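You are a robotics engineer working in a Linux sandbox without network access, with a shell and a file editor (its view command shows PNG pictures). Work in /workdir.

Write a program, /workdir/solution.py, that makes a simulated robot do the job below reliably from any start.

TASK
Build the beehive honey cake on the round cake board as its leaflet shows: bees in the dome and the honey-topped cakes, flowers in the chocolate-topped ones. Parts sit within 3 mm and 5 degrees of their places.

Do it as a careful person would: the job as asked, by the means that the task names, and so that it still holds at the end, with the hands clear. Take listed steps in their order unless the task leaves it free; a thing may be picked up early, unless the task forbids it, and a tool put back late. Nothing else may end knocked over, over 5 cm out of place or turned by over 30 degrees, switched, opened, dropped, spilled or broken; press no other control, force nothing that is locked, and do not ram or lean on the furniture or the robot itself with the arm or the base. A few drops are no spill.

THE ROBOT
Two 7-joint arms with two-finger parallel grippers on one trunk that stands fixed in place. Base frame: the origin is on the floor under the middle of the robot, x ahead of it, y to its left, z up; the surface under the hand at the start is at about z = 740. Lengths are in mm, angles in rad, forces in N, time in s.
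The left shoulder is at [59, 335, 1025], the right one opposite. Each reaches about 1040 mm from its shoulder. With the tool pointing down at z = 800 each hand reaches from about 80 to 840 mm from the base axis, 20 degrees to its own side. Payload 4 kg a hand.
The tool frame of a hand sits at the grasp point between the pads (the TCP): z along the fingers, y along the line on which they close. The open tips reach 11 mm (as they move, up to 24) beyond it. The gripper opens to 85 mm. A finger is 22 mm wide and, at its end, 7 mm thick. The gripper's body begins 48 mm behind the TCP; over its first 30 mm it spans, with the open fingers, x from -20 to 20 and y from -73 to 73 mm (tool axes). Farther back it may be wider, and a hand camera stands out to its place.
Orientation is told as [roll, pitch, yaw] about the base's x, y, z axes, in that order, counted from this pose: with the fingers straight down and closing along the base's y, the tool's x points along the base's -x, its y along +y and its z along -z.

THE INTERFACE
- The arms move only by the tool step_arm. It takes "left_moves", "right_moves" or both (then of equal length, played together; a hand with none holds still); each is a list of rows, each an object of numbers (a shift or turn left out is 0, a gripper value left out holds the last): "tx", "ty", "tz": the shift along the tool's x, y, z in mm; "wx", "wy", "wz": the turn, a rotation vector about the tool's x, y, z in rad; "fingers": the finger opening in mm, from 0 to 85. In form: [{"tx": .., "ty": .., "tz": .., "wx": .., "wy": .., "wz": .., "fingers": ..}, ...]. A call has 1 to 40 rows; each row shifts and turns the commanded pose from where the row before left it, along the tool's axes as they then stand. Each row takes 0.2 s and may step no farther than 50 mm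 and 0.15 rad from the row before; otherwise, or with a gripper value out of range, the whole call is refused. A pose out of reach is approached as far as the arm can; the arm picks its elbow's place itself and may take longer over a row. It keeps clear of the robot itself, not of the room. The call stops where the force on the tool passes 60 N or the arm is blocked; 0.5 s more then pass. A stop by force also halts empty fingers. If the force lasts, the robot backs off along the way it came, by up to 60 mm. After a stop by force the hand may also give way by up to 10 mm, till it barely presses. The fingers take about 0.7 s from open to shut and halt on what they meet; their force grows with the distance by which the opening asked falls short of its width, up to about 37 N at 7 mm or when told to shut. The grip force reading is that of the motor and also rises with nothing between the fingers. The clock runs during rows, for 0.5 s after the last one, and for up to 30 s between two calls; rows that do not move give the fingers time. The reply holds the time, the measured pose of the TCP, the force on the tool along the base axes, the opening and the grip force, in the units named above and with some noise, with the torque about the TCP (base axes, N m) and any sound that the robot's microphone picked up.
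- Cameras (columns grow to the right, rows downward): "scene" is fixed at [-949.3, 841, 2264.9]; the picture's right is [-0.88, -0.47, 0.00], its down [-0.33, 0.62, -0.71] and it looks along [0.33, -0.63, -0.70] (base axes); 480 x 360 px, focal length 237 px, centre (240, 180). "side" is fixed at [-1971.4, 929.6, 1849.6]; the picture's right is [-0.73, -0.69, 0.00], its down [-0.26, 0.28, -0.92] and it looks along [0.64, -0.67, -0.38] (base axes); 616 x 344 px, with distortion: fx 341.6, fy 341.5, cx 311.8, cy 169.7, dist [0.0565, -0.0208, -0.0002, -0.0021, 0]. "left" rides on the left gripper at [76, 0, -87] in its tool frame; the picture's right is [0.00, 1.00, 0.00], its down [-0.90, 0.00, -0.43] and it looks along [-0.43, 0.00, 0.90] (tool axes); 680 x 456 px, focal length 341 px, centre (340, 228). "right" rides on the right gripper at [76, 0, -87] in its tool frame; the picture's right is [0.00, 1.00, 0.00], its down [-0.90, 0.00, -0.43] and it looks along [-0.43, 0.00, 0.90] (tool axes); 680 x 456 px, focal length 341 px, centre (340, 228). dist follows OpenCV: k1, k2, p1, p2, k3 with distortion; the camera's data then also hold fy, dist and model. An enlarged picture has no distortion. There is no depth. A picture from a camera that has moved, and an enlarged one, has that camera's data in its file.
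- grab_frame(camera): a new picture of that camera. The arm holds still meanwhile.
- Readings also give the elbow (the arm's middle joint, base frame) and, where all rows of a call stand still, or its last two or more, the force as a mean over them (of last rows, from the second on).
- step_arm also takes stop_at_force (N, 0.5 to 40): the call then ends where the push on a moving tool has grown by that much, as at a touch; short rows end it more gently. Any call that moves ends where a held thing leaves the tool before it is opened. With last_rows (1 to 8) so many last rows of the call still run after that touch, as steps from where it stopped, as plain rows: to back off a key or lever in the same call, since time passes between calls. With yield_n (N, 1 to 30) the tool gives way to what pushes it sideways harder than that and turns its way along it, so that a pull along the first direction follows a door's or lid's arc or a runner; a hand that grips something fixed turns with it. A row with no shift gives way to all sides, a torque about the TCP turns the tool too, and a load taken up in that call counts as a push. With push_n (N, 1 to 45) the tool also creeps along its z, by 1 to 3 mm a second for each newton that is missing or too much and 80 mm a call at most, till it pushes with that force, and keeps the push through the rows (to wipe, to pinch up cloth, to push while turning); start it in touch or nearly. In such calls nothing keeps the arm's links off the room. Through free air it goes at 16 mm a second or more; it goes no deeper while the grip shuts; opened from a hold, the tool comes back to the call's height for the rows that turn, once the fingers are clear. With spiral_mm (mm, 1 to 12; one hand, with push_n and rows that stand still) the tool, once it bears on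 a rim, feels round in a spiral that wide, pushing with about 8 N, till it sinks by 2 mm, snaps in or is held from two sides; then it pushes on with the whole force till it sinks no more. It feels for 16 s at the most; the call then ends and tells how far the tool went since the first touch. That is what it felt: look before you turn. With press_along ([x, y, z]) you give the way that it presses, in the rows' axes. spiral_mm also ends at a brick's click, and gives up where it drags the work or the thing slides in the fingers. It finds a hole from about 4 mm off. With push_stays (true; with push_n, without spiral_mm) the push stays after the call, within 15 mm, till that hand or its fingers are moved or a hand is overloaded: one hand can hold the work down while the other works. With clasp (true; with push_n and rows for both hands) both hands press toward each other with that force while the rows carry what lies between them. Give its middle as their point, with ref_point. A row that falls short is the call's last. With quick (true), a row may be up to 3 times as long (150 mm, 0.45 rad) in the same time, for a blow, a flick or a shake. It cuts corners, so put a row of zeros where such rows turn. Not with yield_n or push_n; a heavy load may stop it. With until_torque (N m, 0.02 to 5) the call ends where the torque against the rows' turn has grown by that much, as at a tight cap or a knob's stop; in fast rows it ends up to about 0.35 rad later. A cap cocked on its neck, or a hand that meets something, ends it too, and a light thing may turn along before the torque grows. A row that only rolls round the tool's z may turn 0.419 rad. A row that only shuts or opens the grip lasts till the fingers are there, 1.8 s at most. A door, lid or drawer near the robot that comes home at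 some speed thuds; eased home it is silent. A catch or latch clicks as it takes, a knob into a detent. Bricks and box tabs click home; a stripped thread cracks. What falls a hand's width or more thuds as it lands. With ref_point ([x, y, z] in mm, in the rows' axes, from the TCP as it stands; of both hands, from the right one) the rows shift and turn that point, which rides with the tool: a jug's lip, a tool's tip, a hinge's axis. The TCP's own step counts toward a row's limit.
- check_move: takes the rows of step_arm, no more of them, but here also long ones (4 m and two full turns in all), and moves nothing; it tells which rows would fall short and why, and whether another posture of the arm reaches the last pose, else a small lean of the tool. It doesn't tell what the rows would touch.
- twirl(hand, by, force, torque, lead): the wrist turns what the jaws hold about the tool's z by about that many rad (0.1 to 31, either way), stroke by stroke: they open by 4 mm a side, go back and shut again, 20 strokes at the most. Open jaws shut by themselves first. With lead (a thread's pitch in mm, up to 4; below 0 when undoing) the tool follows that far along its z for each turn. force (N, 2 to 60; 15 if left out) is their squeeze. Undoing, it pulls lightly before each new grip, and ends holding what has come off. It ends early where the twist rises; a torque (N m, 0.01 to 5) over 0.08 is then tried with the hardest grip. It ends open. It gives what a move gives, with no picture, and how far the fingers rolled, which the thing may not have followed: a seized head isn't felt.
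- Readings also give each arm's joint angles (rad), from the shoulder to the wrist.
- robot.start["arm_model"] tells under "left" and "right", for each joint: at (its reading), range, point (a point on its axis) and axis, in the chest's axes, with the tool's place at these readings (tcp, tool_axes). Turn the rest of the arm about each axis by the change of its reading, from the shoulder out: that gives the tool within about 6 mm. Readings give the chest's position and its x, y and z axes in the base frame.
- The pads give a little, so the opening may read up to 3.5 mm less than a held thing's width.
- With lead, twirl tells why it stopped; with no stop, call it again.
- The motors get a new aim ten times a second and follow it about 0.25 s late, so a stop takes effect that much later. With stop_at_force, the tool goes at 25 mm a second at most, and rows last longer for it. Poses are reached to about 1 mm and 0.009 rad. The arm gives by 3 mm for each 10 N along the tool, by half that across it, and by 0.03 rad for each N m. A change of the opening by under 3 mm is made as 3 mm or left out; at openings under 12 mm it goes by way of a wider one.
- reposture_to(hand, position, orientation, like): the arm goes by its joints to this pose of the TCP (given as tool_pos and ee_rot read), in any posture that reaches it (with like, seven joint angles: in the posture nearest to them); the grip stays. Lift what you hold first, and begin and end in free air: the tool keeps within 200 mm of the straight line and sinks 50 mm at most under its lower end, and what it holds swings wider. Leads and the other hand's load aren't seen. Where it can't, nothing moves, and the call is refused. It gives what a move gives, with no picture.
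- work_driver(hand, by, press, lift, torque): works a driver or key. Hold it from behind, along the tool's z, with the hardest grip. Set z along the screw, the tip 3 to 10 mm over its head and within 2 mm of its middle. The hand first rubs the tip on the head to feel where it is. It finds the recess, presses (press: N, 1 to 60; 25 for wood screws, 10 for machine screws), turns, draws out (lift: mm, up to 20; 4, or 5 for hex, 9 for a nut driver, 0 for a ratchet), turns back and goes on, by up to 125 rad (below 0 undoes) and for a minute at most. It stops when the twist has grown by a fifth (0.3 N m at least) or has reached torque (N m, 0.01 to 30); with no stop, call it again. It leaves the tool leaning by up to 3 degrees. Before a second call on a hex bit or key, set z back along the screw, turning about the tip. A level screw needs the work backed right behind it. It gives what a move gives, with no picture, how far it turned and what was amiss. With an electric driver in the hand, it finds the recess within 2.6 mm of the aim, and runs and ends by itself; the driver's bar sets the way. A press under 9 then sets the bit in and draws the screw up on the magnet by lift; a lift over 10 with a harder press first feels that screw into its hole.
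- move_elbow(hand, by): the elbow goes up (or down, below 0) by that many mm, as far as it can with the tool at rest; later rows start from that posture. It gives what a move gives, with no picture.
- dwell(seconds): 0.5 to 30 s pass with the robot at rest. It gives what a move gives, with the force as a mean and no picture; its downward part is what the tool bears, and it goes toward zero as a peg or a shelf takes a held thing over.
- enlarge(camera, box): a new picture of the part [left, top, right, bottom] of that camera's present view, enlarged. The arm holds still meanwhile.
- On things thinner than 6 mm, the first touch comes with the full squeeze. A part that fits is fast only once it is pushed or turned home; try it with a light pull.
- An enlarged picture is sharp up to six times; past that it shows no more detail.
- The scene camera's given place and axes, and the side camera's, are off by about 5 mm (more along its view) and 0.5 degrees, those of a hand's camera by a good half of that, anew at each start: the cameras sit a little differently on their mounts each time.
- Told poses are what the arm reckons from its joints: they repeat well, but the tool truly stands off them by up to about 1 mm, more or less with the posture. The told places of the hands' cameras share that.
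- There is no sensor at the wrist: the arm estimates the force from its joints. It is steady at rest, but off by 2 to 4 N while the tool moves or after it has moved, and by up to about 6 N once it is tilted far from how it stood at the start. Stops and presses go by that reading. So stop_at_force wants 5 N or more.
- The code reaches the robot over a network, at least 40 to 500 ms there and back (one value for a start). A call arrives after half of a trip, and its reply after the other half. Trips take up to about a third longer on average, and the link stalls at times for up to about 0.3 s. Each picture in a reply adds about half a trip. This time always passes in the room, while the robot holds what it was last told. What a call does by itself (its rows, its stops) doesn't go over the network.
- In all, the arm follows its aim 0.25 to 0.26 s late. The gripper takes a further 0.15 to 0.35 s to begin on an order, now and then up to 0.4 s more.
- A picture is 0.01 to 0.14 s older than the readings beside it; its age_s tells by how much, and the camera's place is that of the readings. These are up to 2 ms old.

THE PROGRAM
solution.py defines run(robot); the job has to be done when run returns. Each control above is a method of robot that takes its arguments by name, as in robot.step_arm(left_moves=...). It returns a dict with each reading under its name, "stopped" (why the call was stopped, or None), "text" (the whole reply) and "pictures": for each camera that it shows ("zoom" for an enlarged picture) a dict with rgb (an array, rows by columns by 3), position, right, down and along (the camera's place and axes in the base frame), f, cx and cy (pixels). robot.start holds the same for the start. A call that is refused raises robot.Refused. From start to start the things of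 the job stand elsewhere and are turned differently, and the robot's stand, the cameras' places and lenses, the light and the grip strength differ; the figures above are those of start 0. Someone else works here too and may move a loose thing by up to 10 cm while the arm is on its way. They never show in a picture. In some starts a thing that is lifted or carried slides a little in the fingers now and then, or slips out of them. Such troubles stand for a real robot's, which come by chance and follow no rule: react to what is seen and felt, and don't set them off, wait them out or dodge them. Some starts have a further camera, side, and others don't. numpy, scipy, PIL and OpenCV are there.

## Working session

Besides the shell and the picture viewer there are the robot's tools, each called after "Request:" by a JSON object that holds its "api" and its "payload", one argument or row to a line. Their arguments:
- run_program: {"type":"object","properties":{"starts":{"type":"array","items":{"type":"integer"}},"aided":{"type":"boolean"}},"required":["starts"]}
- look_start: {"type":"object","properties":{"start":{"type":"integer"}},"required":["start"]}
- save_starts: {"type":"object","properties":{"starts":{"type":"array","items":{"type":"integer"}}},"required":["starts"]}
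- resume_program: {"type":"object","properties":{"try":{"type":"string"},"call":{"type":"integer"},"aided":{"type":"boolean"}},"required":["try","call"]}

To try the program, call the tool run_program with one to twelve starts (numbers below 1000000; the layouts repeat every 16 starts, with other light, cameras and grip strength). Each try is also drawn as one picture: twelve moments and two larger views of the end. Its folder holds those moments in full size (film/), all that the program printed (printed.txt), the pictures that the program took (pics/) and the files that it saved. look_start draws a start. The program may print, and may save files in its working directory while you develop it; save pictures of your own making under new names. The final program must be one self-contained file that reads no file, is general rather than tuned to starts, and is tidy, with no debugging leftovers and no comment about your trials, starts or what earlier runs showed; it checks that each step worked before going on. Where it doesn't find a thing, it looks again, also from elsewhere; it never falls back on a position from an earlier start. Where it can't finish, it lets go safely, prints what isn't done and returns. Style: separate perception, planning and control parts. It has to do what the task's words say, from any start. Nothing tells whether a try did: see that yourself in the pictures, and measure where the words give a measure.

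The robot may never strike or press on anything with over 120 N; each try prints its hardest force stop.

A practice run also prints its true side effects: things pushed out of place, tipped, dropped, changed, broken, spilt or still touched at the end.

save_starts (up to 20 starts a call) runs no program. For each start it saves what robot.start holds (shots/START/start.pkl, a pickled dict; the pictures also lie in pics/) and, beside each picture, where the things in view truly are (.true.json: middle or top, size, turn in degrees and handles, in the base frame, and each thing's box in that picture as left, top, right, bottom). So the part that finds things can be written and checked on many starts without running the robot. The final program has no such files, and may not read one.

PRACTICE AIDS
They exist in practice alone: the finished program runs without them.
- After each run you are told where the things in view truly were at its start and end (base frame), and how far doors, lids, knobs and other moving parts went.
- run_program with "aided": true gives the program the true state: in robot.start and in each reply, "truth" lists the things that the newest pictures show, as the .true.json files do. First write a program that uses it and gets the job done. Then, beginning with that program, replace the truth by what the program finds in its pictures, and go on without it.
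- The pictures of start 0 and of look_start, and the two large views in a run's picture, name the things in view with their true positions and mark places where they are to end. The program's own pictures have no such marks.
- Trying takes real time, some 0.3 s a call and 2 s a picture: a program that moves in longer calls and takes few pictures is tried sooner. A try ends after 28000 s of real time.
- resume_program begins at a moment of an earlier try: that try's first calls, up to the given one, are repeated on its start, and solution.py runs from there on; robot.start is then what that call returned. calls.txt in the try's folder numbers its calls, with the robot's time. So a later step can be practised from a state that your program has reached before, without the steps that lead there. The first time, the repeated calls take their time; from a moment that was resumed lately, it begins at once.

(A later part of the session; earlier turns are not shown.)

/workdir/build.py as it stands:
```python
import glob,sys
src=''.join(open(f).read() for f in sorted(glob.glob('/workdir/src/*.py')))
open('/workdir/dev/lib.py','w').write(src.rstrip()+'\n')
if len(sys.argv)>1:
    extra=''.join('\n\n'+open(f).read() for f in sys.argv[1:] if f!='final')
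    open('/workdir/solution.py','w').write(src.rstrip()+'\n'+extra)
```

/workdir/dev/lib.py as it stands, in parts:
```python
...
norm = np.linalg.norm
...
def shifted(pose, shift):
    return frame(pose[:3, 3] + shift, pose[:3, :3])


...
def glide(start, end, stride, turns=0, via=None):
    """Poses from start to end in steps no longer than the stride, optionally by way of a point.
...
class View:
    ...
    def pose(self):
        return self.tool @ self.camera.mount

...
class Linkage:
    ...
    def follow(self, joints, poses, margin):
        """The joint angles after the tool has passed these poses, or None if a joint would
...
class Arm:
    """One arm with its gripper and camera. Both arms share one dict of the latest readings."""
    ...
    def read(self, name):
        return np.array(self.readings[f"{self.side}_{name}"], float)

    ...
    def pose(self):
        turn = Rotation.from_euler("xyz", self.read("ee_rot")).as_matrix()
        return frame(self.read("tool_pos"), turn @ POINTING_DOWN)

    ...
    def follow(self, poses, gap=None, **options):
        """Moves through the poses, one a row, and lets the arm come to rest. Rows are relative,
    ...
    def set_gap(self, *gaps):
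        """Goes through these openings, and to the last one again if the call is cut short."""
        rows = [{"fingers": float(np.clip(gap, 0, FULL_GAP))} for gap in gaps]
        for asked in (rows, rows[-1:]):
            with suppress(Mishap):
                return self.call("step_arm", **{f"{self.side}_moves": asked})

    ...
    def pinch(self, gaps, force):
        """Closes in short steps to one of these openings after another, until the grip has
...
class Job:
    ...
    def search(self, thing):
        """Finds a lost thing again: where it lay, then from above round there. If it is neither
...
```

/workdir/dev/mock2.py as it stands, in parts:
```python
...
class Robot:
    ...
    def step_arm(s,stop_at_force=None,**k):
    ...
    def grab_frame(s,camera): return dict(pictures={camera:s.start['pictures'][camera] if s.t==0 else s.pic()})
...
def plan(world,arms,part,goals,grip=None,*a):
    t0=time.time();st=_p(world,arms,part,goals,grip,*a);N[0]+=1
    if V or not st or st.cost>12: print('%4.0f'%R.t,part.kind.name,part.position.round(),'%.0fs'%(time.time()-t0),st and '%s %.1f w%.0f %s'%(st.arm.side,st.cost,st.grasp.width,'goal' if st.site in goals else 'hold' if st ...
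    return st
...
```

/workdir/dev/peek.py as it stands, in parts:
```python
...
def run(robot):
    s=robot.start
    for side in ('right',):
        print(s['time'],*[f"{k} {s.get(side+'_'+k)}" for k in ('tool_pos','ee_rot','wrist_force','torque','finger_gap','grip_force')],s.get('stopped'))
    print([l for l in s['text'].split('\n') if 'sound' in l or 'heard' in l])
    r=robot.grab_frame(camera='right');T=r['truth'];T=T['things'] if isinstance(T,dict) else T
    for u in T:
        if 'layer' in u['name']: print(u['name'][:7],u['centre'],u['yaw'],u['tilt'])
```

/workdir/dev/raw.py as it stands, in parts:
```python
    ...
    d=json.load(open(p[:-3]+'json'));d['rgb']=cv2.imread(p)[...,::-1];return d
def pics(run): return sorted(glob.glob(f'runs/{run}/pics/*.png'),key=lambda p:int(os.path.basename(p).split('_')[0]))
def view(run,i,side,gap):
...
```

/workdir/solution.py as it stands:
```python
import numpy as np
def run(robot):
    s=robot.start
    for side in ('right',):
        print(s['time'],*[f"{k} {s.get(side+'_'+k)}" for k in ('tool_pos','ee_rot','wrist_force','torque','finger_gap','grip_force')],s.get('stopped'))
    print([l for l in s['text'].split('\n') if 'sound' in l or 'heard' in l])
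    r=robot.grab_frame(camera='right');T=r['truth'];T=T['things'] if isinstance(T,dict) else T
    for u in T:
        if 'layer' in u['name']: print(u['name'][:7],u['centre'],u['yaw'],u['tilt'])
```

```bash
cd /workdir && cat > dev/p2c.py <<'EOF'
# python3 dev/p2c.py RUN pic... : the call numbers of pictures
import sys,glob,os
run=sys.argv[1];P=sorted(int(os.path.basename(p).split('_')[0]) for p in glob.glob(f'runs/{run}/pics/*.png'));P=[p for p in P if p]
C=[l.split() for l in open(f'runs/{run}/calls.txt')];K=[c for c in C if c[3] in('enlarge','grab_frame')]
print(len(P),len(K),[(int(a),K[P.index(int(a))][:2]) for a in sys.argv[2:]])
EOF
python3 dev/p2c.py 043_start406 200 203 207; python3 dev/p2c.py 042_start312 197 203
```

```text
337 337 [(200, ['169', '328.5']), (203, ['171', '331.2']), (207, ['175', '338.0'])]
236 236 [(197, ['168', '292.5']), (203, ['173', '299.9'])]
```

Request:
{"api": "resume_program", "payload": {
  "try": "043_start406",
  "call": 172,
  "aided": true
}}

```text
start 406: the program ran to its end; ended at 335 s after 1 calls; force stops 0; side effects: hc layer4 is still touched; hc layer5 is still touched; picture: runs/045_start406/film.png
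truly, at the start (base frame, mm): round cake board middle [637.0, 147.0, 753.0], turned -89.0 degrees; doorway cake layer middle [586.0, 485.0, 748.0], turned -102.0 degrees; widest plain cake layer middle [748.0, 353.0, 748.0], turned -91.0 degrees; wide cake layer middle [768.0, 511.0, 748.0], turned -1.0 degrees; medium cake layer middle [563.0, 338.0, 748.0], turned -86.0 degrees; narrow cake layer middle [790.0, -55.0, 748.0], turned -90.0 degrees; solid cake layer middle [800.0, -324.0, 748.0], turned -145.0 degrees; glazed cake dome middle [788.0, -216.0, 751.0], turned -141.0 degrees; honey-topped comb cake middle [691.0, -247.0, 756.0], turned -99.0 degrees; chocolate-topped comb cake middle [648.0, -54.0, 756.0], turned -97.0 degrees; honey-topped comb cake middle [712.0, -167.0, 756.0], turned -109.0 degrees; chocolate-topped comb cake middle [628.0, -166.0, 756.0], turned -64.0 degrees; honey-topped comb cake middle [510.0, -363.0, 756.0], turned 153.0 degrees; chocolate-topped comb cake middle [369.0, -96.0, 756.0], turned -76.0 degrees; sugar bee middle [488.0, -214.0, 747.0], turned 152.0 degrees; sugar flower middle [457.0, 50.0, 756.0], turned 126.0 degrees
truly, at the end (base frame, mm): round cake board middle [637.0, 147.0, 753.0], turned -89.0 degrees; doorway cake layer middle [637.0, 147.0, 768.0], turned -88.0 degrees; widest plain cake layer middle [637.0, 147.0, 784.0], turned -104.0 degrees; wide cake layer middle [637.0, 147.0, 800.0], turned -14.0 degrees; medium cake layer middle [637.0, 148.0, 816.0], turned -99.0 degrees; narrow cake layer middle [637.0, 147.0, 832.0], turned -29.0 degrees; solid cake layer middle [800.0, -324.0, 748.0], turned -145.0 degrees; glazed cake dome middle [788.0, -216.0, 751.0], turned -141.0 degrees; honey-topped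 comb cake middle [691.0, -247.0, 756.0], turned -99.0 degrees; chocolate-topped comb cake middle [648.0, -54.0, 756.0], turned -97.0 degrees; honey-topped comb cake middle [712.0, -167.0, 756.0], turned -109.0 degrees; chocolate-topped comb cake middle [628.0, -166.0, 756.0], turned -64.0 degrees; honey-topped comb cake middle [510.0, -363.0, 756.0], turned 153.0 degrees; chocolate-topped comb cake middle [369.0, -96.0, 756.0], turned -76.0 degrees; sugar bee middle [488.0, -214.0, 747.0], turned 152.0 degrees; sugar flower middle [457.0, 50.0, 756.0], turned 126.0 degrees
333.8 tool_pos [638.6, 147.2, 844.0] ee_rot [-0.012, 0.454, -2.075] wrist_force [-1.5, 0.3, -0.9] torque [0.3, -0.33, -0.07] finger_gap 69.2 grip_force 1.6 None
[]
doorway [637.0, 147.0, 768.0] -88.0 0
widest  [637.0, 147.0, 784.0] -104.0 0
wide ca [637.0, 147.0, 800.0] -14.0 0
medium  [637.0, 148.0, 816.0] -99.0 0
narrow  [637.0, 147.0, 832.0] -29.0 1
solid c [800.0, -324.0, 748.0] -145.0 0
```

```bash
cd /workdir && cat > dev/kicks.py <<'EOF'
import glob,re,numpy as np,collections
N=collections.Counter();K=collections.Counter()
for f in sorted(glob.glob('runs/0[23]*/log.txt')+glob.glob('runs/04*/log.txt')):
    if int(f[5:8])<22: continue
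    L=open(f).read().split('\n');plan=''
    for i,l in enumerate(L):
        if ' PLAN ' in l: plan=l;n=0
        if 'lowered' in l and plan:
            n+=1
            if (n==2 or 'HELD' in plan) and i+2<len(L) and 'gap asked' in L[i+1]:
                kind=plan.split('PLAN ')[1].split(' [')[0];m=re.search(r' d \[(.*?)\]',L[i+2])
                if 'sugar' in kind: continue
                d=np.linalg.norm(np.array(m.group(1).split(),float)) if m else 99;N[kind]+=1
                if d>1.8: K[kind]+=1;print(f[5:-8],l.split()[1],kind[:9],re.sub(' +',' ',l.split('off')[1]),re.sub(' +',' ',L[i+1].split('gap')[1]),'d %.1f'%d,plan.split('>')[1])
print({k:(K[k],N[k]) for k in N})
EOF
python3 dev/kicks.py; grep -n 'def fingertip' -A12 src/15_hand.py; grep -n 'squeezes\|bite' src/10_kit.py
```

```text
029_start43 c289 chocolate  [ 0.6 -0.1 0.4] F [-1.6 0.7 0.3] gap 40.5 grip 1.7  asked 52.0 is 52.4 force 0.0 d 2.9  table lean 1 az 37 cam-
029_start45 c101 doorway l  [-187.8 -264.3 1.3] F [-0.6 -0.1 -0.2] gap 45.6 grip 0.1  asked 32.8 is 32.8 force 0.1 d 99.0  goal lean 0 az -45 cam-
032_start101 c150 medium la  [-38.6 -23.1 1.9] F [-3.1 1.1 7.2] gap 21.3 grip 0.2  asked 8.0 is 8.9 force 0.1 d 99.0  goal lean 0 az -14 cam-
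032_start96 c164 narrow la  [0.7 0.1 0.6] F [0.9 1. 4.7] gap 66.8 grip 2.3  asked 82.0 is 82.8 force 0.0 d 2.9  goal lean 15 az 31 cam^
032_start96 c276 honey-top  [ 0.6 -0.1 0. ] F [0.5 0.8 3.8] gap 40.0 grip 1.2  asked 52.0 is 52.0 force 0.0 d 3.9  table lean 55 az 97 cam^
033_start211 c336 chocolate  [ 22.3 118.2 -0.7] F [-0.1 -0.1 -1.1] gap 39.6 grip 0.1  asked 52.0 is 52.4 force 0.1 d 99.0  goal lean 0 az 60 cam-
036_start47 c358 dome  [0.2 0.1 0.1] F [ 2.1 -0.6 0.3] gap 36.4 grip 1.9  asked 48.0 is 48.4 force 0.1 d 99.0  table lean 76 az -102 cam^
036_start47 c395 dome  [-0.2 0.8 -0.1] F [ 0.8 -0.4 -1.6] gap 36.7 grip 1.8  asked 48.0 is 48.7 force 0.0 d 99.0  table lean 75 az -90 cam^
036_start47 c582 honey-top  [0.2 0.2 0.1] F [-0.3 -0.9 -1.6] gap 47.3 grip 1.5  asked 58.8 is 58.8 force 0.0 d 2.4  table lean 64 az 91 cam^
036_start47 c598 honey-top  [ 0.9 -0.1 0.2] F [0.6 0.1 0.5] gap 46.8 grip 1.4  asked 58.8 is 58.8 force 0.0 d 4.2  table lean 35 az -120 camv
036_start47 c664 chocolate  [-0.3 0.1 0.3] F [-1.4 -1.4 -0.7] gap 47.3 grip 1.2  asked 58.8 is 58.8 force 0.0 d 2.0  table lean 28 az -68 camv
036_start47 c715 chocolate  [-0.1 0. 0.1] F [ 0.9 -1.5 -1. ] gap 47.3 grip 1.6  asked 58.8 is 58.8 force 0.2 d 3.6  table lean 35 az -150 camv
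037_start233 c154 medium la  [ 0.2 -0. -0. ] F [-1.9 1.1 0. ] gap 20.8 grip 0.1  asked 8.0 is 8.1 force 0.0 d 5.8  goal lean 0 az -15 cam-
037_start234 c342 chocolate  [ 78.4 124.1 0.2] F [-1.1 0.3 0.4] gap 40.0 grip 0.0  asked 52.0 is 52.1 force 0.0 d 99.0  goal lean 0 az 60 cam-
038_start233 c15 medium la  [-96.5 236.4 -1. ] F [0.2 0.5 1.2] gap 21.2 grip 0.0  asked 8.0 is 14.4 force 0.0 d 99.0  goal lean 0 az -15 cam-
{'doorway layer': (1, 45), 'widest plain layer': (0, 45), 'wide layer': (0, 47), 'medium layer': (3, 50), 'narrow layer': (1, 47), 'solid layer': (0, 46), 'dome': (2, 49), 'honey-topped cake': (3, 154), 'chocolate-topped cake': (5, 147)}
5:def fingertip(gap):
6-    """How far the fingertips reach beyond the TCP at an opening."""
7-    return np.interp(gap, (0, 15, 30, 45, 60, 72, 85), (24.3, 24.2, 23.4, 21.7, 18.9, 15.7, 11))
8-
9-
10-def pad_shape(gap):
11-    """Both pads in the tool frame, as they look, with their rounded ends."""
12-    end = fingertip(gap) + 0.7
13-    profile = [(6 + 5 * np.cos(angle), end - 5 + 5 * np.sin(angle))
14-               for angle in np.linspace(0, TAU / 4, 6)] + [(11, end - 37)]
15-    pad = np.vstack([corners((-x, x), gap / 2 + np.array([0.15, 6.75]), (z,)) for x, z in profile])
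16-    return Shape(*(Piece(pad * (1, side, 1), ANY, samples=80) for side in (1, -1)))
17-
135:    bite: float = 5.5        # how far the pads reach below the point that they grip
136:    squeezes: tuple = (4.4, 6, 7.5)   # how far under its width the fingers close, tried in turn
190:                rests(0), folds=folds, bore=bore, waist=8, squeezes=(5.7, 7.2, 8.5))
199:                waist=5.5, bite=3.5, squeezes=(4, 5.5, 7))
207:                rests(0, around(36)[:6]), count=3, folds=6, waist=19, bite=10)
226:                count=4, folds=1, tip=24, seat=6, squeezes=np.arange(0.1, 3.3, 0.3))
238:                count=3, folds=5, tip=27.7, seat=10, bite=6.5, squeezes=np.arange(0.35, 3.3, 0.3))
```

```bash
cd /workdir && cat > dev/x_rel.py <<'EOF'
def run(robot):
    a=Arm.__new__(Arm);a.robot,a.side,a.readings=robot,'right',dict(robot.start);a.aim=a.pose
    def truth():
        T=robot.grab_frame(camera='right')['truth'];T=T['things'] if isinstance(T,dict) else T
        return {u['name'][:6]:np.array(u['centre']) for u in T if u['name'][:6] in('medium','narrow','wide c')}
    home=a.aim.copy()
    def to(z): a.follow(glide(a.aim,shifted(home,(z-home[2,3])*Z),2.1))
    a.set_gap(68.3);to(845.2);a.set_gap(82);T0=truth();print(T0)
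    for take,put in ((846.5,848),(846,846.5),(844.3,844.5),(843.6,843.8),(843,843.2)):
        stops=0;F=[]
        for n in range(30):
            try:
                to(take);a.pinch([68.3],1);g=a.read('grip_force');to(take+4);to(put);F.append(a.read('wrist_force')[2])
            except Mishap as m: stops+=1;g=0
            a.set_gap(82)
            if n%6==5 or g<.5:
                T=truth();d={k:round(float(norm(T.get(k,0)-T0[k])),1) for k in T0}
                if d['medium']>4 or d['narrow']>6: print('KICK',take,put,n,d,'stops',stops);return
        print(take,put,'z',a.pose[2,3],d,'stops',stops,'Fz %.1f'%np.mean(F),flush=True)
EOF
python3 build.py dev/x_rel.py
```

```text
(no output)
```

Request:
{"api": "resume_program", "payload": {
  "try": "043_start406",
  "call": 172,
  "aided": true
}}

```text
start 406: the program ran to its end; ended at 382 s after 30 calls; force stops 0; side effects: none; picture: runs/046_start406/film.png
truly, at the start (base frame, mm): round cake board middle [637.0, 147.0, 753.0], turned -89.0 degrees; doorway cake layer middle [586.0, 485.0, 748.0], turned -102.0 degrees; widest plain cake layer middle [748.0, 353.0, 748.0], turned -91.0 degrees; wide cake layer middle [768.0, 511.0, 748.0], turned -1.0 degrees; medium cake layer middle [563.0, 338.0, 748.0], turned -86.0 degrees; narrow cake layer middle [790.0, -55.0, 748.0], turned -90.0 degrees; solid cake layer middle [800.0, -324.0, 748.0], turned -145.0 degrees; glazed cake dome middle [788.0, -216.0, 751.0], turned -141.0 degrees; honey-topped comb cake middle [691.0, -247.0, 756.0], turned -99.0 degrees; chocolate-topped comb cake middle [648.0, -54.0, 756.0], turned -97.0 degrees; honey-topped comb cake middle [712.0, -167.0, 756.0], turned -109.0 degrees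; chocolate-topped comb cake middle [628.0, -166.0, 756.0], turned -64.0 degrees; honey-topped comb cake middle [510.0, -363.0, 756.0], turned 153.0 degrees; chocolate-topped comb cake middle [369.0, -96.0, 756.0], turned -76.0 degrees; sugar bee middle [488.0, -214.0, 747.0], turned 152.0 degrees; sugar flower middle [457.0, 50.0, 756.0], turned 126.0 degrees
truly, at the end (base frame, mm): round cake board middle [637.0, 147.0, 753.0], turned -89.0 degrees; doorway cake layer middle [635.0, 147.0, 768.0], turned -87.0 degrees; widest plain cake layer middle [634.0, 147.0, 784.0], turned -104.0 degrees; wide cake layer middle [634.0, 147.0, 800.0], turned -14.0 degrees; medium cake layer middle [456.0, 156.0, 748.0], turned -86.0 degrees; narrow cake layer middle [752.0, 222.0, 767.0], turned -149.0 degrees; solid cake layer middle [800.0, -324.0, 748.0], turned -145.0 degrees; glazed cake dome middle [788.0, -216.0, 751.0], turned -141.0 degrees; honey-topped comb cake middle [691.0, -247.0, 756.0], turned -99.0 degrees; chocolate-topped comb cake middle [648.0, -54.0, 756.0], turned -97.0 degrees; honey-topped comb cake middle [712.0, -167.0, 756.0], turned -109.0 degrees; chocolate-topped comb cake middle [628.0, -166.0, 756.0], turned -64.0 degrees; honey-topped comb cake middle [510.0, -363.0, 756.0], turned 153.0 degrees; chocolate-topped comb cake middle [369.0, -96.0, 756.0], turned -76.0 degrees; sugar flower middle [457.0, 50.0, 756.0], turned 126.0 degrees; beehive honey cake leaflet middle [932.0, 150.0, 873.0], turned -90.0 degrees
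{'wide c': array([637., 147., 800.]), 'medium': array([637., 148., 816.]), 'narrow': array([637., 147., 832.])}
KICK 846.5 848 4 {'wide c': 3.0, 'medium': 193.5, 'narrow': 151.9} stops 1
```

```bash
cd /workdir && cat > dev/x_rel.py <<'EOF'
PLAN=((-0.3,50),(-1.2,40),(0.5,40),(1.5,40))
def run(robot):
    a=Arm.__new__(Arm);a.robot,a.side,a.readings=robot,'right',dict(robot.start);a.aim=a.pose
    def truth():
        T=robot.grab_frame(camera='right')['truth'];T=T['things'] if isinstance(T,dict) else T
        return {u['name'][:6]:np.array(u['centre']) for u in T if u['name'][:6] in('medium','narrow','wide c')}
    home=a.aim.copy()
    def to(z): a.follow(glide(a.aim,shifted(home,(z-home[2,3])*Z),2.1))
    def kicked(*w):
        nonlocal T0
        T=truth();d={k:round(float(norm((T.get(k,0)-T0[k])[:2])),1) for k in T0};T0=T
        if d['medium']>2 or d['narrow']>3: print('KICK',*w,d,'stops',stops)
        return max(d.values())>6
    a.set_gap(68.3);to(843.9);a.set_gap(82);T0=truth();take=846.5
    for drop,count in PLAN:
        stops=0;F=[];D=[]
        for n in range(count):
            try:
                to(take);a.pinch([68.3],1);z=a.pose[2,3];to(take+4);to(z+drop);F.append(a.read('wrist_force')[2]);D.append(a.pose[2,3]-z)
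            except Mishap as m: stops+=1
            if kicked('held',drop,n): return
            a.set_gap(82)
            if kicked('released',drop,n,D[-1:]): return
        print(drop,'done; real drop %.1f+-%.1f'%(np.mean(D),np.std(D)),'stops',stops,'Fz %.1f'%np.mean(F),flush=True)
EOF
python3 build.py dev/x_rel.py
```

```text
(no output)
```

Request:
{"api": "resume_program", "payload": {
  "try": "043_start406",
  "call": 172,
  "aided": true
}}

```text
start 406: the program ran to its end; ended at 596 s after 188 calls; force stops 0; side effects: none; picture: runs/047_start406/film.png
truly, at the start (base frame, mm): round cake board middle [637.0, 147.0, 753.0], turned -89.0 degrees; doorway cake layer middle [586.0, 485.0, 748.0], turned -102.0 degrees; widest plain cake layer middle [748.0, 353.0, 748.0], turned -91.0 degrees; wide cake layer middle [768.0, 511.0, 748.0], turned -1.0 degrees; medium cake layer middle [563.0, 338.0, 748.0], turned -86.0 degrees; narrow cake layer middle [790.0, -55.0, 748.0], turned -90.0 degrees; solid cake layer middle [800.0, -324.0, 748.0], turned -145.0 degrees; glazed cake dome middle [788.0, -216.0, 751.0], turned -141.0 degrees; honey-topped comb cake middle [691.0, -247.0, 756.0], turned -99.0 degrees; chocolate-topped comb cake middle [648.0, -54.0, 756.0], turned -97.0 degrees; honey-topped comb cake middle [712.0, -167.0, 756.0], turned -109.0 degrees; chocolate-topped comb cake middle [628.0, -166.0, 756.0], turned -64.0 degrees; honey-topped comb cake middle [510.0, -363.0, 756.0], turned 153.0 degrees; chocolate-topped comb cake middle [369.0, -96.0, 756.0], turned -76.0 degrees; sugar bee middle [488.0, -214.0, 747.0], turned 152.0 degrees; sugar flower middle [457.0, 50.0, 756.0], turned 126.0 degrees
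truly, at the end (base frame, mm): round cake board middle [637.0, 147.0, 753.0], turned -89.0 degrees; doorway cake layer middle [635.0, 147.0, 768.0], turned -88.0 degrees; widest plain cake layer middle [634.0, 148.0, 784.0], turned -105.0 degrees; wide cake layer middle [635.0, 148.0, 800.0], turned -15.0 degrees; medium cake layer middle [635.0, 152.0, 816.0], turned -97.0 degrees; narrow cake layer middle [738.0, 257.0, 763.0], turned 158.0 degrees; solid cake layer middle [800.0, -324.0, 748.0], turned -145.0 degrees; glazed cake dome middle [788.0, -216.0, 751.0], turned -141.0 degrees; honey-topped comb cake middle [691.0, -247.0, 756.0], turned -99.0 degrees; chocolate-topped comb cake middle [648.0, -54.0, 756.0], turned -97.0 degrees; honey-topped comb cake middle [712.0, -167.0, 756.0], turned -109.0 degrees; chocolate-topped comb cake middle [628.0, -166.0, 756.0], turned -64.0 degrees; honey-topped comb cake middle [510.0, -363.0, 756.0], turned 153.0 degrees; chocolate-topped comb cake middle [369.0, -96.0, 756.0], turned -76.0 degrees; sugar flower middle [457.0, 50.0, 756.0], turned 126.0 degrees; beehive honey cake leaflet middle [932.0, 150.0, 873.0], turned -90.0 degrees
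KICK held -0.3 3 {'wide c': 0.0, 'medium': 1.4, 'narrow': 3.2} stops 1
KICK held -0.3 4 {'wide c': 0.0, 'medium': 4.2, 'narrow': 1.4} stops 1
KICK held -0.3 25 {'wide c': 2.0, 'medium': 0.0, 'narrow': 122.4} stops 3
```

```bash
cd /workdir && cp bak/solution_043.py solution.py && ls -t dev | head -24 | tr '\n' ' '; for r in 034_start209 035_start209; do echo; echo == $r; diff <(cat runs/$r/solution.py) <(cat runs/033_start209/solution.py) | grep '^<' | tail -32 | cut -c1-210; tail -12 runs/$r/printed.txt | cut -c1-200; done 2>&1 | tail -52; sed -n 186,208p src/10_kit.py
```

```text
lib.py x_rel.py kicks.py p2c.py peek.py t_shift.py raw.py mont.py basechk.py pm.py _state.py sum.py x_tumble.py t16.py t15.py h1.py x_pinch.py g9.py t14.py t11.py p4.py t13.py t12.py mock2.py 
== 034_start209
< def _pinch(arm,gaps,force):
<     w=X_['w'];out=[]
<     for s in X_['S']:
<         o=[]
<         for rep in range(3):
<             rows=[{"fingers":float(g)} for g in w-s+LAST_STEPS]
<             r=arm.robot.step_arm(**{arm.side+'_moves':rows});a=r[arm.side+'_finger_gap'],r[arm.side+'_grip_force'],'!' if r['stopped'] else ''
<             r=arm.robot.step_arm(**{arm.side+'_moves':[{}]});o.append('%.1f/%.1f%s>%.1f%s'%(*a,r[arm.side+'_grip_force'],'!' if r['stopped'] else ''))
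<         print('  s%.1f'%s,'  '.join(o),file=X_['f'],flush=True)
<         if sum('!' in x or float(x.split('/')[1].split('>')[0].strip('!'))>8 for x in o)>=2: break
<     return False
< X_={}
< Arm.pinch=_pinch
<     X_['f']=open('log.txt','w');job=Job(robot);job.wake();job.survey();W=job.world;H=job.hands
<     for kind,S in((HONEY,(1.4,2.1,2.8,3.5,4.4)),(LAYERS[4],(2,3,4,5,5.7)),(LAYERS[5],(2,3,4,5,5.7)),(DOME,(1.4,2.1,2.8,3.5,4))):
<         part=max(W.all_of(kind),key=W.room_around)
<         step=plan_step(W,H.arms,part,table_sites(W,part))
<         if not step: continue
<         X_.update(w=step.grasp.width,S=S);print(kind.name,step.arm.side,file=X_['f'])
<         with suppress(Mishap): H.take(part,step)
<         with suppress(Mishap): H.back_off()

== 035_start209
< def _pinch(arm,gaps,force):
<     w=X_['w'];g=gaps[0];mv=lambda rows:arm.robot.step_arm(**{arm.side+'_moves':rows})
<     PR=dict(A=g+LAST_STEPS,B=(w+4,w+.9,g),D=(g,),E=(w+3.4,w+.3,w-2.8,min(g,w-5.9)),F=(w+4,w+.9,g-2))
<     for name,gs in PR.items():
<         o=[]
<         for rep in range(6):
<             for _ in range(2):
<                 if not mv([{'fingers':w+8.}])['stopped']: break
<             r=mv([{"fingers":float(x)} for x in gs]);a=r[arm.side+'_finger_gap'],r[arm.side+'_grip_force'],'!' if r['stopped'] else ''
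<             r=mv([{}]);o.append('%.0f/%.1f%s>%.1f%s'%(*a,r[arm.side+'_grip_force'],'!' if r['stopped'] else ''))
<         print('  '+name,'  '.join(o),file=X_['f'],flush=True)
<     return False
< X_={}
< Arm.pinch=_pinch
<     X_['f']=open('log.txt','w');job=Job(robot);job.wake();job.survey();W=job.world;H=job.hands
<     for kind in(CHOCOLATE,LAYERS[5]):
<         part=max(W.all_of(kind),key=W.room_around)
<         step=plan_step(W,H.arms,part,table_sites(W,part))
<         if not step: continue
<         X_.update(w=step.grasp.width);print(kind.name,step.arm.side,file=X_['f'])
<         with suppress(Mishap): H.take(part,step)
<         with suppress(Mishap): H.back_off()
              Piece(lathe((radius - 1, 0), (radius, 2), (radius, 12.5), sides=24))]
    if bore:
        pieces.append(Piece(lathe((bore - 0.12, 15.8)), BRIGHT, -1, 60))
    return Kind(name, Shape(*pieces), radius, 16, Piece(lathe((radius - 1, 15)), BRIGHT, 1, 120),
                rests(0), folds=folds, bore=bore, waist=8, squeezes=(5.7, 7.2, 8.5))


def dome():
    arc = np.linspace(0, 1.32, 9)
    skin = lathe((19.3, 0), (20, 2), *zip(20 * np.cos(arc), 8 + 14.15 * np.sin(arc)), sides=48)
    shape = Shape(Piece(skin, ANY, samples=60), Piece(lathe((4.15, 21.7)), BRIGHT, -1, 16),
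                  Piece(lathe((2.73, 20.1)), BRIGHT, -1, 16))
    return Kind("dome", shape, 20, 22, Piece(lathe((20.5, 10)), ORANGE, 1, 60), rests(0),
                waist=5.5, bite=3.5, squeezes=(4, 5.5, 7))


def comb(name, tone):
    shape = Shape(Piece(hexagon((21.66, 29), (21.66, 30.65), (20.35, 32)), tone, samples=72),
                  Piece(hexagon((21.6, 0), (21.6, 28)), ANY, samples=48, blends=True),
                  Piece(hexagon((3.95, 31.8)), BRIGHT, -1, 18))
    return Kind(name, shape, 22, 32, Piece(lathe((23, 30)), tone, 1, 60),
                rests(0, around(36)[:6]), count=3, folds=6, waist=19, bite=10)
```

```bash
cd /workdir && for r in 034_start209 034_start213 034_start43 034_start47 035_start209 035_start213 035_start47 035_start99; do echo == $r; grep -E '^[a-z]|!|/([5-9]|[0-9][0-9])\.' runs/$r/log.txt | cut -c1-120; done; cat runs/043_start404/printed.txt | head -3
```

```text
== 034_start209
honey-topped cake right
  s1.4 42.8/0.6>1.7  43.2/0.0!>1.0  42.8/0.0!>0.7
narrow layer right
  s2.0 72.8/0.2!>0.8  72.5/0.8>1.7  72.5/0.0!>1.1
solid layer right
  s2.0 56.5/1.0>0.9  51.5/10.7>0.1!  56.5/0.8>0.8
  s4.0 54.8/0.7!>1.5  64.0/0.0!>17.8  54.0/7.5>2.2!
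dome right
  s1.4 38.8/1.0>1.0  38.8/0.1!>1.7  38.8/0.7>1.3
  s2.1 38.5/0.8>0.7  38.5/0.1!>0.5  38.0/1.3>1.0
  s3.5 37.2/1.9!>1.0  36.5/2.1>1.8  37.2/1.6>1.6
  s4.0 36.8/1.6>1.9  45.5/1.4!>1.8  38.0/2.9!>1.8
== 034_start213
honey-topped cake left
narrow layer right
  s2.0 69.2/15.3>0.2!  70.4/17.9>0.6!  69.2/15.3>0.1!
solid layer right
  s2.0 55.6/5.6>0.6!  56.0/6.4>0.4!  56.4/0.5!>1.2
dome right
  s2.1 38.4/1.7>1.1  38.8/0.8!>1.4  38.0/1.0>1.4
  s3.5 37.6/1.4!>0.2!  37.2/4.8>3.2  37.2/2.4>2.1
  s4.0 36.4/2.1>2.8  36.0/6.9>1.4!  36.8/2.2>1.9
== 034_start43
honey-topped cake right
  s2.8 41.6/1.8>1.3  42.1/0.8>2.6!  41.3/6.8>1.7!
narrow layer right
  s3.0 71.6/1.2>0.4  65.9/12.0>0.7!  71.3/1.3>0.9
  s4.0 70.7/1.7>1.2  66.4/12.5>0.3!  64.5/9.4>1.0!
solid layer right
  s2.0 50.0/10.0>0.0!  56.4/0.1!>0.3  56.4/1.2>0.5
dome right
  s2.1 38.3/1.4>1.1  38.3/0.5!>0.9  38.1/0.9>0.7
  s2.8 37.5/1.7>1.6  37.5/1.0>1.4  37.5/0.4>1.1!
  s4.0 36.7/1.6>1.8  36.7/8.2>1.8  36.7/2.6>1.8
== 034_start47
honey-topped cake right
  s2.1 41.2/5.2>2.0  40.9/3.1>2.0  40.9/1.9>2.1
  s4.4 40.3/2.0>2.5!  39.5/0.4!>1.5  40.0/2.6>2.7
narrow layer right
  s3.0 64.1/8.9>0.6!  71.7/0.7>1.2  68.9/23.5>0.0!
solid layer right
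  s4.0 53.5/9.7>0.8!  53.2/9.0>1.4!  54.0/1.2>1.3
dome right
  s2.8 34.7/0.1>0.4!  37.2/0.7>0.5  37.2/0.9>0.6
  s4.0 36.4/0.8>1.2  36.4/1.4>0.9  35.6/9.8>2.5!
== 035_start209
chocolate-topped cake left
  A 42/3.3!>2.0  41/1.1!>0.5  40/1.8>2.4  36/14.5>1.9!  39/3.0>3.0  41/1.2!>11.7
  B 39/13.5>1.2!  40/2.1>1.9  40/1.6>2.0  41/1.6!>2.1!  41/1.7>2.0  41/1.9>1.9
  E 38/4.0>4.2  38/4.1>4.1  35/14.5>0.1!  38/3.3>3.6  39/2.2>1.9  38/3.6>3.5
  F 37/4.2>4.1  37/4.7>4.4  37/5.0>4.1  37/5.0>4.5  35/15.7>5.3!  37/3.9>3.6
solid layer right
  A 50/14.5>6.1!  55/5.9!>5.4!  52/2.7>2.6  55/3.4!>1.6!  54/2.1!>2.2  55/5.1!>3.2!
  B 52/4.8>4.3  53/3.8>3.3  49/14.7>6.5!  52/4.5>3.3  52/4.4>4.3  52/4.5>4.1
  D 54/2.4>2.7  54/3.5>2.5  51/17.9>6.2!  52/4.5>3.8  54/3.4>2.3  51/18.8>1.3!
  E 56/7.3!>8.0!  52/4.3>3.8  53/1.5!>1.8  50/15.1>5.3!  51/4.5>4.7  50/15.5>6.1!
  F 52/4.4>3.9  52/3.7!>2.1  53/4.9!>4.6!  54/6.0!>3.5!  51/10.4>5.5!  50/2.8>4.1
== 035_start213
chocolate-topped cake left
  A 40/2.3!>1.3  39/2.0>1.3  39/1.7>0.9  39/1.2>1.6  39/1.5>1.4  39/1.8>1.4
  B 40/1.5>2.0  39/1.8>1.9  35/12.2>0.4!  40/0.8>1.6  40/2.0>1.7  39/2.4>1.1
  E 39/2.0>1.8  39/2.4>2.1  39/2.2>1.6  37/2.9>3.4  39/1.1!>1.3  39/2.1>1.9
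solid layer right
  A 54/2.5>2.1  49/14.6>18.6  52/2.7>3.1  49/15.9>5.2!  52/3.2>3.6  51/4.7>3.5
  B 52/5.0>3.7  52/4.1>3.5  51/4.6>3.9  52/3.9>4.0  52/4.9>4.3  52/4.8>4.1
  D 49/7.5!>2.5  52/4.1>3.5  52/4.5>3.5  54/2.5>2.5  54/3.3>2.6  53/3.3>2.9
  E 52/3.4>3.1  50/16.8>7.0!  52/2.6>2.9  48/11.7>2.8!  52/2.2>3.2  52/2.8>3.1
  F 50/5.0>5.1  50/5.5>5.2  49/20.3>8.0!  51/3.3>3.6  50/4.5>4.5  50/6.0>4.9
== 035_start47
chocolate-topped cake right
  B 40/2.4>2.1  40/9.2>1.3!  40/1.8>2.4  39/4.3>1.7!  40/1.3>1.7  40/1.4>2.0
  D 39/3.2>2.5  40/1.8>1.9  44/0.1!>1.4  34/15.6!>1.4  38/5.2>2.8  40/1.1>1.9
  F 38/2.5>2.2  35/20.5>1.3!  37/3.8>2.9  38/1.9>2.2  38/1.0>1.5  38/1.8>1.9
solid layer right
== 035_start99
chocolate-topped cake right
  A 37/23.8>1.2!  40/3.4>2.7  40/3.0>2.3  40/2.8>3.0  40/3.9>2.6  40/2.7>2.7
  B 40/2.6>2.0  39/16.1>5.7!  39/14.0>1.7!  40/2.5>1.8  39/11.1>2.4!  40/3.1>2.8
  D 40/2.6>2.1  38/24.4>2.0!  40/2.2>1.7  41/1.8!>1.7  40/1.7>1.6  40/3.6>2.7
  E 35/20.2>3.4!  38/4.0>3.6  39/2.2>2.3  39/1.7!>7.3  39/2.8>2.7  38/2.9>2.7
  F 38/3.9>3.3  38/2.5>1.8  38/3.4>3.1  38/4.1>3.2  38/2.9>2.8  34/17.9>6.5!
solid layer right
  A 49/20.7>2.3!  52/2.9>3.4  52/3.4>3.0  53/2.7>2.2  52/3.1>2.6  49/20.5>1.6!
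  D 51/19.2>3.1!  53/4.7>4.8!  53/2.5>2.2  50/21.8>2.0!  53/2.4>1.8  52/3.3>1.9
  E 48/18.9>7.4!  51/3.5>2.2  53/1.3>2.0  51/3.3>2.1  53/1.6>2.0  51/3.3>2.6
doorway layer: the board isn't where it was
```

```bash
cd /workdir && cat > dev/seq.py <<'EOF'
# python3 dev/seq.py RUN c0 c1 : calls in short; pictures with their camera's place
import sys,glob,os,json
run=sys.argv[1];P=sorted((int(os.path.basename(p).split('_')[0]),p) for p in glob.glob(f'runs/{run}/pics/*.json'));P=iter([p for p in P if p[0]])
t0=0;o=[]
for l in open(f'runs/{run}/calls.txt'):
    n,t,_,w=l.split()[:4];n=int(n);t=float(t);p=next(P) if w in('enlarge','grab_frame') else None
    if int(sys.argv[2])<=n<=int(sys.argv[3]):
        o.append('[c%d p%d %d,%d]'%(n,p[0],*json.load(open(p[1]))['position'][:2]) if p else '%.1f'%(t-t0)+('R' if w[0]=='r' else ''))
    t0=t
print(' '.join(o))
EOF
python3 dev/seq.py 043_start404 283 350
```

```text
4.1 [c284 p322 804,-410] 1.7 [c286 p324 803,-408] 3.2 1.9 2.1 6.4 [c291 p330 546,140] 2.1 [c293 p332 548,139] 2.3 1.4 2.1 [c297 p336 548,139] 5.5 2.1R 5.6 [c301 p340 632,-147] 1.6 [c303 p342 632,-147] 3.2 2.5 0.9 2.1 3.5 [c309 p349 731,46] 2.1 [c311 p351 731,46] 2.1 1.3 2.1 [c315 p355 731,46] 3.0 [c317 p357 594,-234] 1.6 [c319 p359 595,-233] 3.3 2.4 3.0 2.9 5.4 [c325 p366 550,141] 2.3 [c327 p368 549,138] 1.5 1.3 2.1 1.3 2.1 [c333 p374 547,136] 5.4 1.8R 3.7 [c337 p378 641,-237] 1.6 [c339 p380 641,-237] 1.4 1.3 3.1 2.5 0.9 2.1 3.1 [c347 p389 573,48] 2.2 [c349 p391 572,48] 2.3
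```

```bash
cd /workdir && cat > solution.py <<'EOF'
def run(robot):
    s=robot.start
    def show(s): print(s['time'],*[f"{k} {s.get('right_'+k)}" for k in ('tool_pos','ee_rot','wrist_force','finger_gap','grip_force')],s.get('stopped'))
    show(s)
    for _ in range(2): show(robot.step_arm(right_moves=[{}]))
EOF
grep -n 'grip: ' src/10_kit.py; grep -n 'def grip' -A5 src/10_kit.py
```

```text
143:    def grip(self):
144-        """The least force that holds it safely."""
145-        return 0.7 if self.tip else 1.1
146-
147-    @property
148-    def held_inside(self):
```

Request:
{"api": "resume_program", "payload": {
  "try": "043_start404",
  "call": 321
}}

```text
start 404: the program ran to its end; ended at 628 s after 2 calls; force stops 0; side effects: hc comb4 broken; hc comb4 is still touched; picture: runs/048_start404/film.png
truly, at the start (base frame, mm): round cake board middle [605.0, 100.0, 753.0], turned -90.0 degrees; doorway cake layer middle [532.0, 479.0, 748.0], turned 60.0 degrees; widest plain cake layer middle [688.0, 300.0, 748.0], turned -93.0 degrees; wide cake layer middle [711.0, 455.0, 748.0], turned -84.0 degrees; medium cake layer middle [549.0, 309.0, 748.0], turned -109.0 degrees; narrow cake layer middle [768.0, -155.0, 748.0], turned -90.0 degrees; solid cake layer middle [871.0, -233.0, 748.0], turned -63.0 degrees; glazed cake dome middle [597.0, -383.0, 751.0], turned 80.0 degrees; honey-topped comb cake middle [663.0, -231.0, 756.0], turned -170.0 degrees; chocolate-topped comb cake middle [584.0, -88.0, 756.0], turned 159.0 degrees; honey-topped comb cake middle [758.0, -387.0, 756.0], turned -54.0 degrees; chocolate-topped comb cake middle [555.0, -202.0, 756.0], turned 112.0 degrees; honey-topped comb cake middle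 [671.0, -344.0, 756.0], turned -140.0 degrees; chocolate-topped comb cake middle [577.0, -278.0, 756.0], turned -178.0 degrees; sugar bee middle [384.0, -216.0, 747.0], turned 81.0 degrees; sugar flower middle [386.0, 8.0, 756.0], turned -102.0 degrees
truly, at the end (base frame, mm): round cake board middle [576.0, 94.0, 753.0], turned -91.0 degrees; doorway cake layer middle [575.0, 94.0, 768.0], turned -91.0 degrees; widest plain cake layer middle [575.0, 94.0, 784.0], turned -123.0 degrees; wide cake layer middle [575.0, 94.0, 800.0], turned -130.0 degrees; medium cake layer middle [575.0, 95.0, 816.0], turned -140.0 degrees; narrow cake layer middle [576.0, 94.0, 832.0], turned -60.0 degrees; solid cake layer middle [576.0, 94.0, 848.0], turned 11.0 degrees; glazed cake dome middle [576.0, 95.0, 867.0], turned 51.0 degrees; honey-topped comb cake middle [656.0, 139.0, 776.0], turned 89.0 degrees; chocolate-topped comb cake middle [653.0, 48.0, 776.0], turned -151.0 degrees; honey-topped comb cake middle [497.0, 141.0, 776.0], turned -31.0 degrees; chocolate-topped comb cake middle [556.0, -202.0, 756.0], turned 112.0 degrees; honey-topped comb cake middle [574.0, 4.0, 776.0], turned 149.0 degrees; chocolate-topped comb cake middle [577.0, -278.0, 756.0], turned -178.0 degrees; sugar bee middle [384.0, -216.0, 747.0], turned 81.0 degrees; sugar flower middle [386.0, 8.0, 756.0], turned -102.0 degrees
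625.3 tool_pos [342.9, -542.7, 1049.4] ee_rot [0.005, 0.002, 2.496] wrist_force [0.5, -1.6, 0.1] finger_gap 51.7 grip_force 0.1 stopped in row 3 (left hand): the held thing left the tool; the commanded pose is now the measured one
627.0 tool_pos [342.9, -542.7, 1049.4] ee_rot [0.005, 0.002, 2.496] wrist_force [0.5, -1.6, 0.1] finger_gap 51.7 grip_force 0.0 None
627.9 tool_pos [342.9, -542.7, 1049.4] ee_rot [0.005, 0.002, 2.496] wrist_force [0.5, -1.6, 0.1] finger_gap 51.7 grip_force 0.1 None
```

```bash
cd /workdir && cat > dev/x_p2.py <<'EOF'
def run(robot):
    side='left';w=44.;g=w-4.4;e=.02
    mv=lambda rows:robot.step_arm(**{side+'_moves':rows})
    still=lambda *gs:[{'fingers':x} for x in gs]
    moving=lambda *gs:[{'fingers':x,'tz':e*(-1)**i} for i,x in enumerate(gs+gs[-1:]*(len(gs)%2))]
    PR=dict(A=still(g+6.1,g+3.05,g),G=moving(g,g),H=still(w+.5)+moving(g-2.2,g+.9),I=still(w+.5)+moving(g-2.2,g-2.2,g+.9),
            K=still(w+.5,g-2.2,g+.9),J=moving(*[w+4-.7*i for i in range(13)]))
    for name,rows in PR.items():
        o=[];bad=0
        for rep in range(14):
            for _ in range(2):
                if not mv(still(w+8))['stopped']: break
            R=[mv(rows),mv([{}])];F=[r[side+'_grip_force'] for r in R];S=['!' if r['stopped'] else '' for r in R]
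            ev=max(F)>6 or any(S);bad+=ev
            o.append('%.1f/%.0f%s>%.1f%s'%(R[0][side+'_finger_gap'],F[0],S[0],F[1],S[1]) if ev else '%.1f'%F[1])
        print(name,bad,'gap',R[1][side+'_finger_gap'],' '.join(o),flush=True)
EOF
cp dev/x_p2.py solution.py
```

```text
(no output)
```

Request:
{"api": "resume_program", "payload": {
  "try": "043_start404",
  "call": 320
}}

```text
start 404: the program ran to its end; ended at 1012 s after 252 calls; force stops 0; side effects: hc comb4 broken; hc comb4 is still touched; picture: runs/049_start404/film.png
truly, at the start (base frame, mm): round cake board middle [605.0, 100.0, 753.0], turned -90.0 degrees; doorway cake layer middle [532.0, 479.0, 748.0], turned 60.0 degrees; widest plain cake layer middle [688.0, 300.0, 748.0], turned -93.0 degrees; wide cake layer middle [711.0, 455.0, 748.0], turned -84.0 degrees; medium cake layer middle [549.0, 309.0, 748.0], turned -109.0 degrees; narrow cake layer middle [768.0, -155.0, 748.0], turned -90.0 degrees; solid cake layer middle [871.0, -233.0, 748.0], turned -63.0 degrees; glazed cake dome middle [597.0, -383.0, 751.0], turned 80.0 degrees; honey-topped comb cake middle [663.0, -231.0, 756.0], turned -170.0 degrees; chocolate-topped comb cake middle [584.0, -88.0, 756.0], turned 159.0 degrees; honey-topped comb cake middle [758.0, -387.0, 756.0], turned -54.0 degrees; chocolate-topped comb cake middle [555.0, -202.0, 756.0], turned 112.0 degrees; honey-topped comb cake middle [671.0, -344.0, 756.0], turned -140.0 degrees; chocolate-topped comb cake middle [577.0, -278.0, 756.0], turned -178.0 degrees; sugar bee middle [384.0, -216.0, 747.0], turned 81.0 degrees; sugar flower middle [386.0, 8.0, 756.0], turned -102.0 degrees
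truly, at the end (base frame, mm): round cake board middle [576.0, 94.0, 753.0], turned -91.0 degrees; doorway cake layer middle [575.0, 94.0, 768.0], turned -91.0 degrees; widest plain cake layer middle [575.0, 94.0, 784.0], turned -123.0 degrees; wide cake layer middle [575.0, 94.0, 800.0], turned -130.0 degrees; medium cake layer middle [575.0, 95.0, 816.0], turned -140.0 degrees; narrow cake layer middle [576.0, 94.0, 832.0], turned -60.0 degrees; solid cake layer middle [576.0, 94.0, 848.0], turned 11.0 degrees; glazed cake dome middle [576.0, 95.0, 867.0], turned 51.0 degrees; honey-topped comb cake middle [656.0, 139.0, 776.0], turned 89.0 degrees; chocolate-topped comb cake middle [653.0, 48.0, 776.0], turned -151.0 degrees; honey-topped comb cake middle [497.0, 141.0, 776.0], turned -31.0 degrees; chocolate-topped comb cake middle [562.0, -207.0, 756.0], turned 112.0 degrees; honey-topped comb cake middle [574.0, 4.0, 776.0], turned 149.0 degrees; chocolate-topped comb cake middle [577.0, -278.0, 756.0], turned -178.0 degrees; sugar bee middle [384.0, -216.0, 747.0], turned 81.0 degrees; sugar flower middle [386.0, 8.0, 756.0], turned -102.0 degrees
A 4 gap 40.5 41.1/0!>0.4 36.7/25>0.1! 1.8 1.9 2.9 1.8 2.7 1.2 49.1/0!>1.8 38.1/17>0.1! 2.0 1.9 1.5 2.2
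G 1 gap 40.0 2.4 2.1 3.0 1.5 2.0 40.0/0!>2.6 2.1 2.7 2.2 2.9 2.2 2.3 1.3 2.1
H 0 gap 40.8 0.0 0.1 0.1 0.1 0.1 0.1 0.1 0.0 0.0 0.2 0.1 0.0 1.6 0.1
I 0 gap 40.8 1.6 0.1 1.5 1.9 1.3 0.5 2.3 0.3 0.0 1.7 0.1 0.3 0.0 0.2
K 0 gap 41.1 0.3 1.3 1.4 0.0 0.0 1.0 0.1 0.0 0.0 0.1 0.0 0.0 0.1 0.1
J 1 gap 39.6 0.1 0.1 46.8/1!>2.2 0.8 2.0 0.0 0.1 0.0 2.3 2.6 0.1 2.0 1.5 2.9
```

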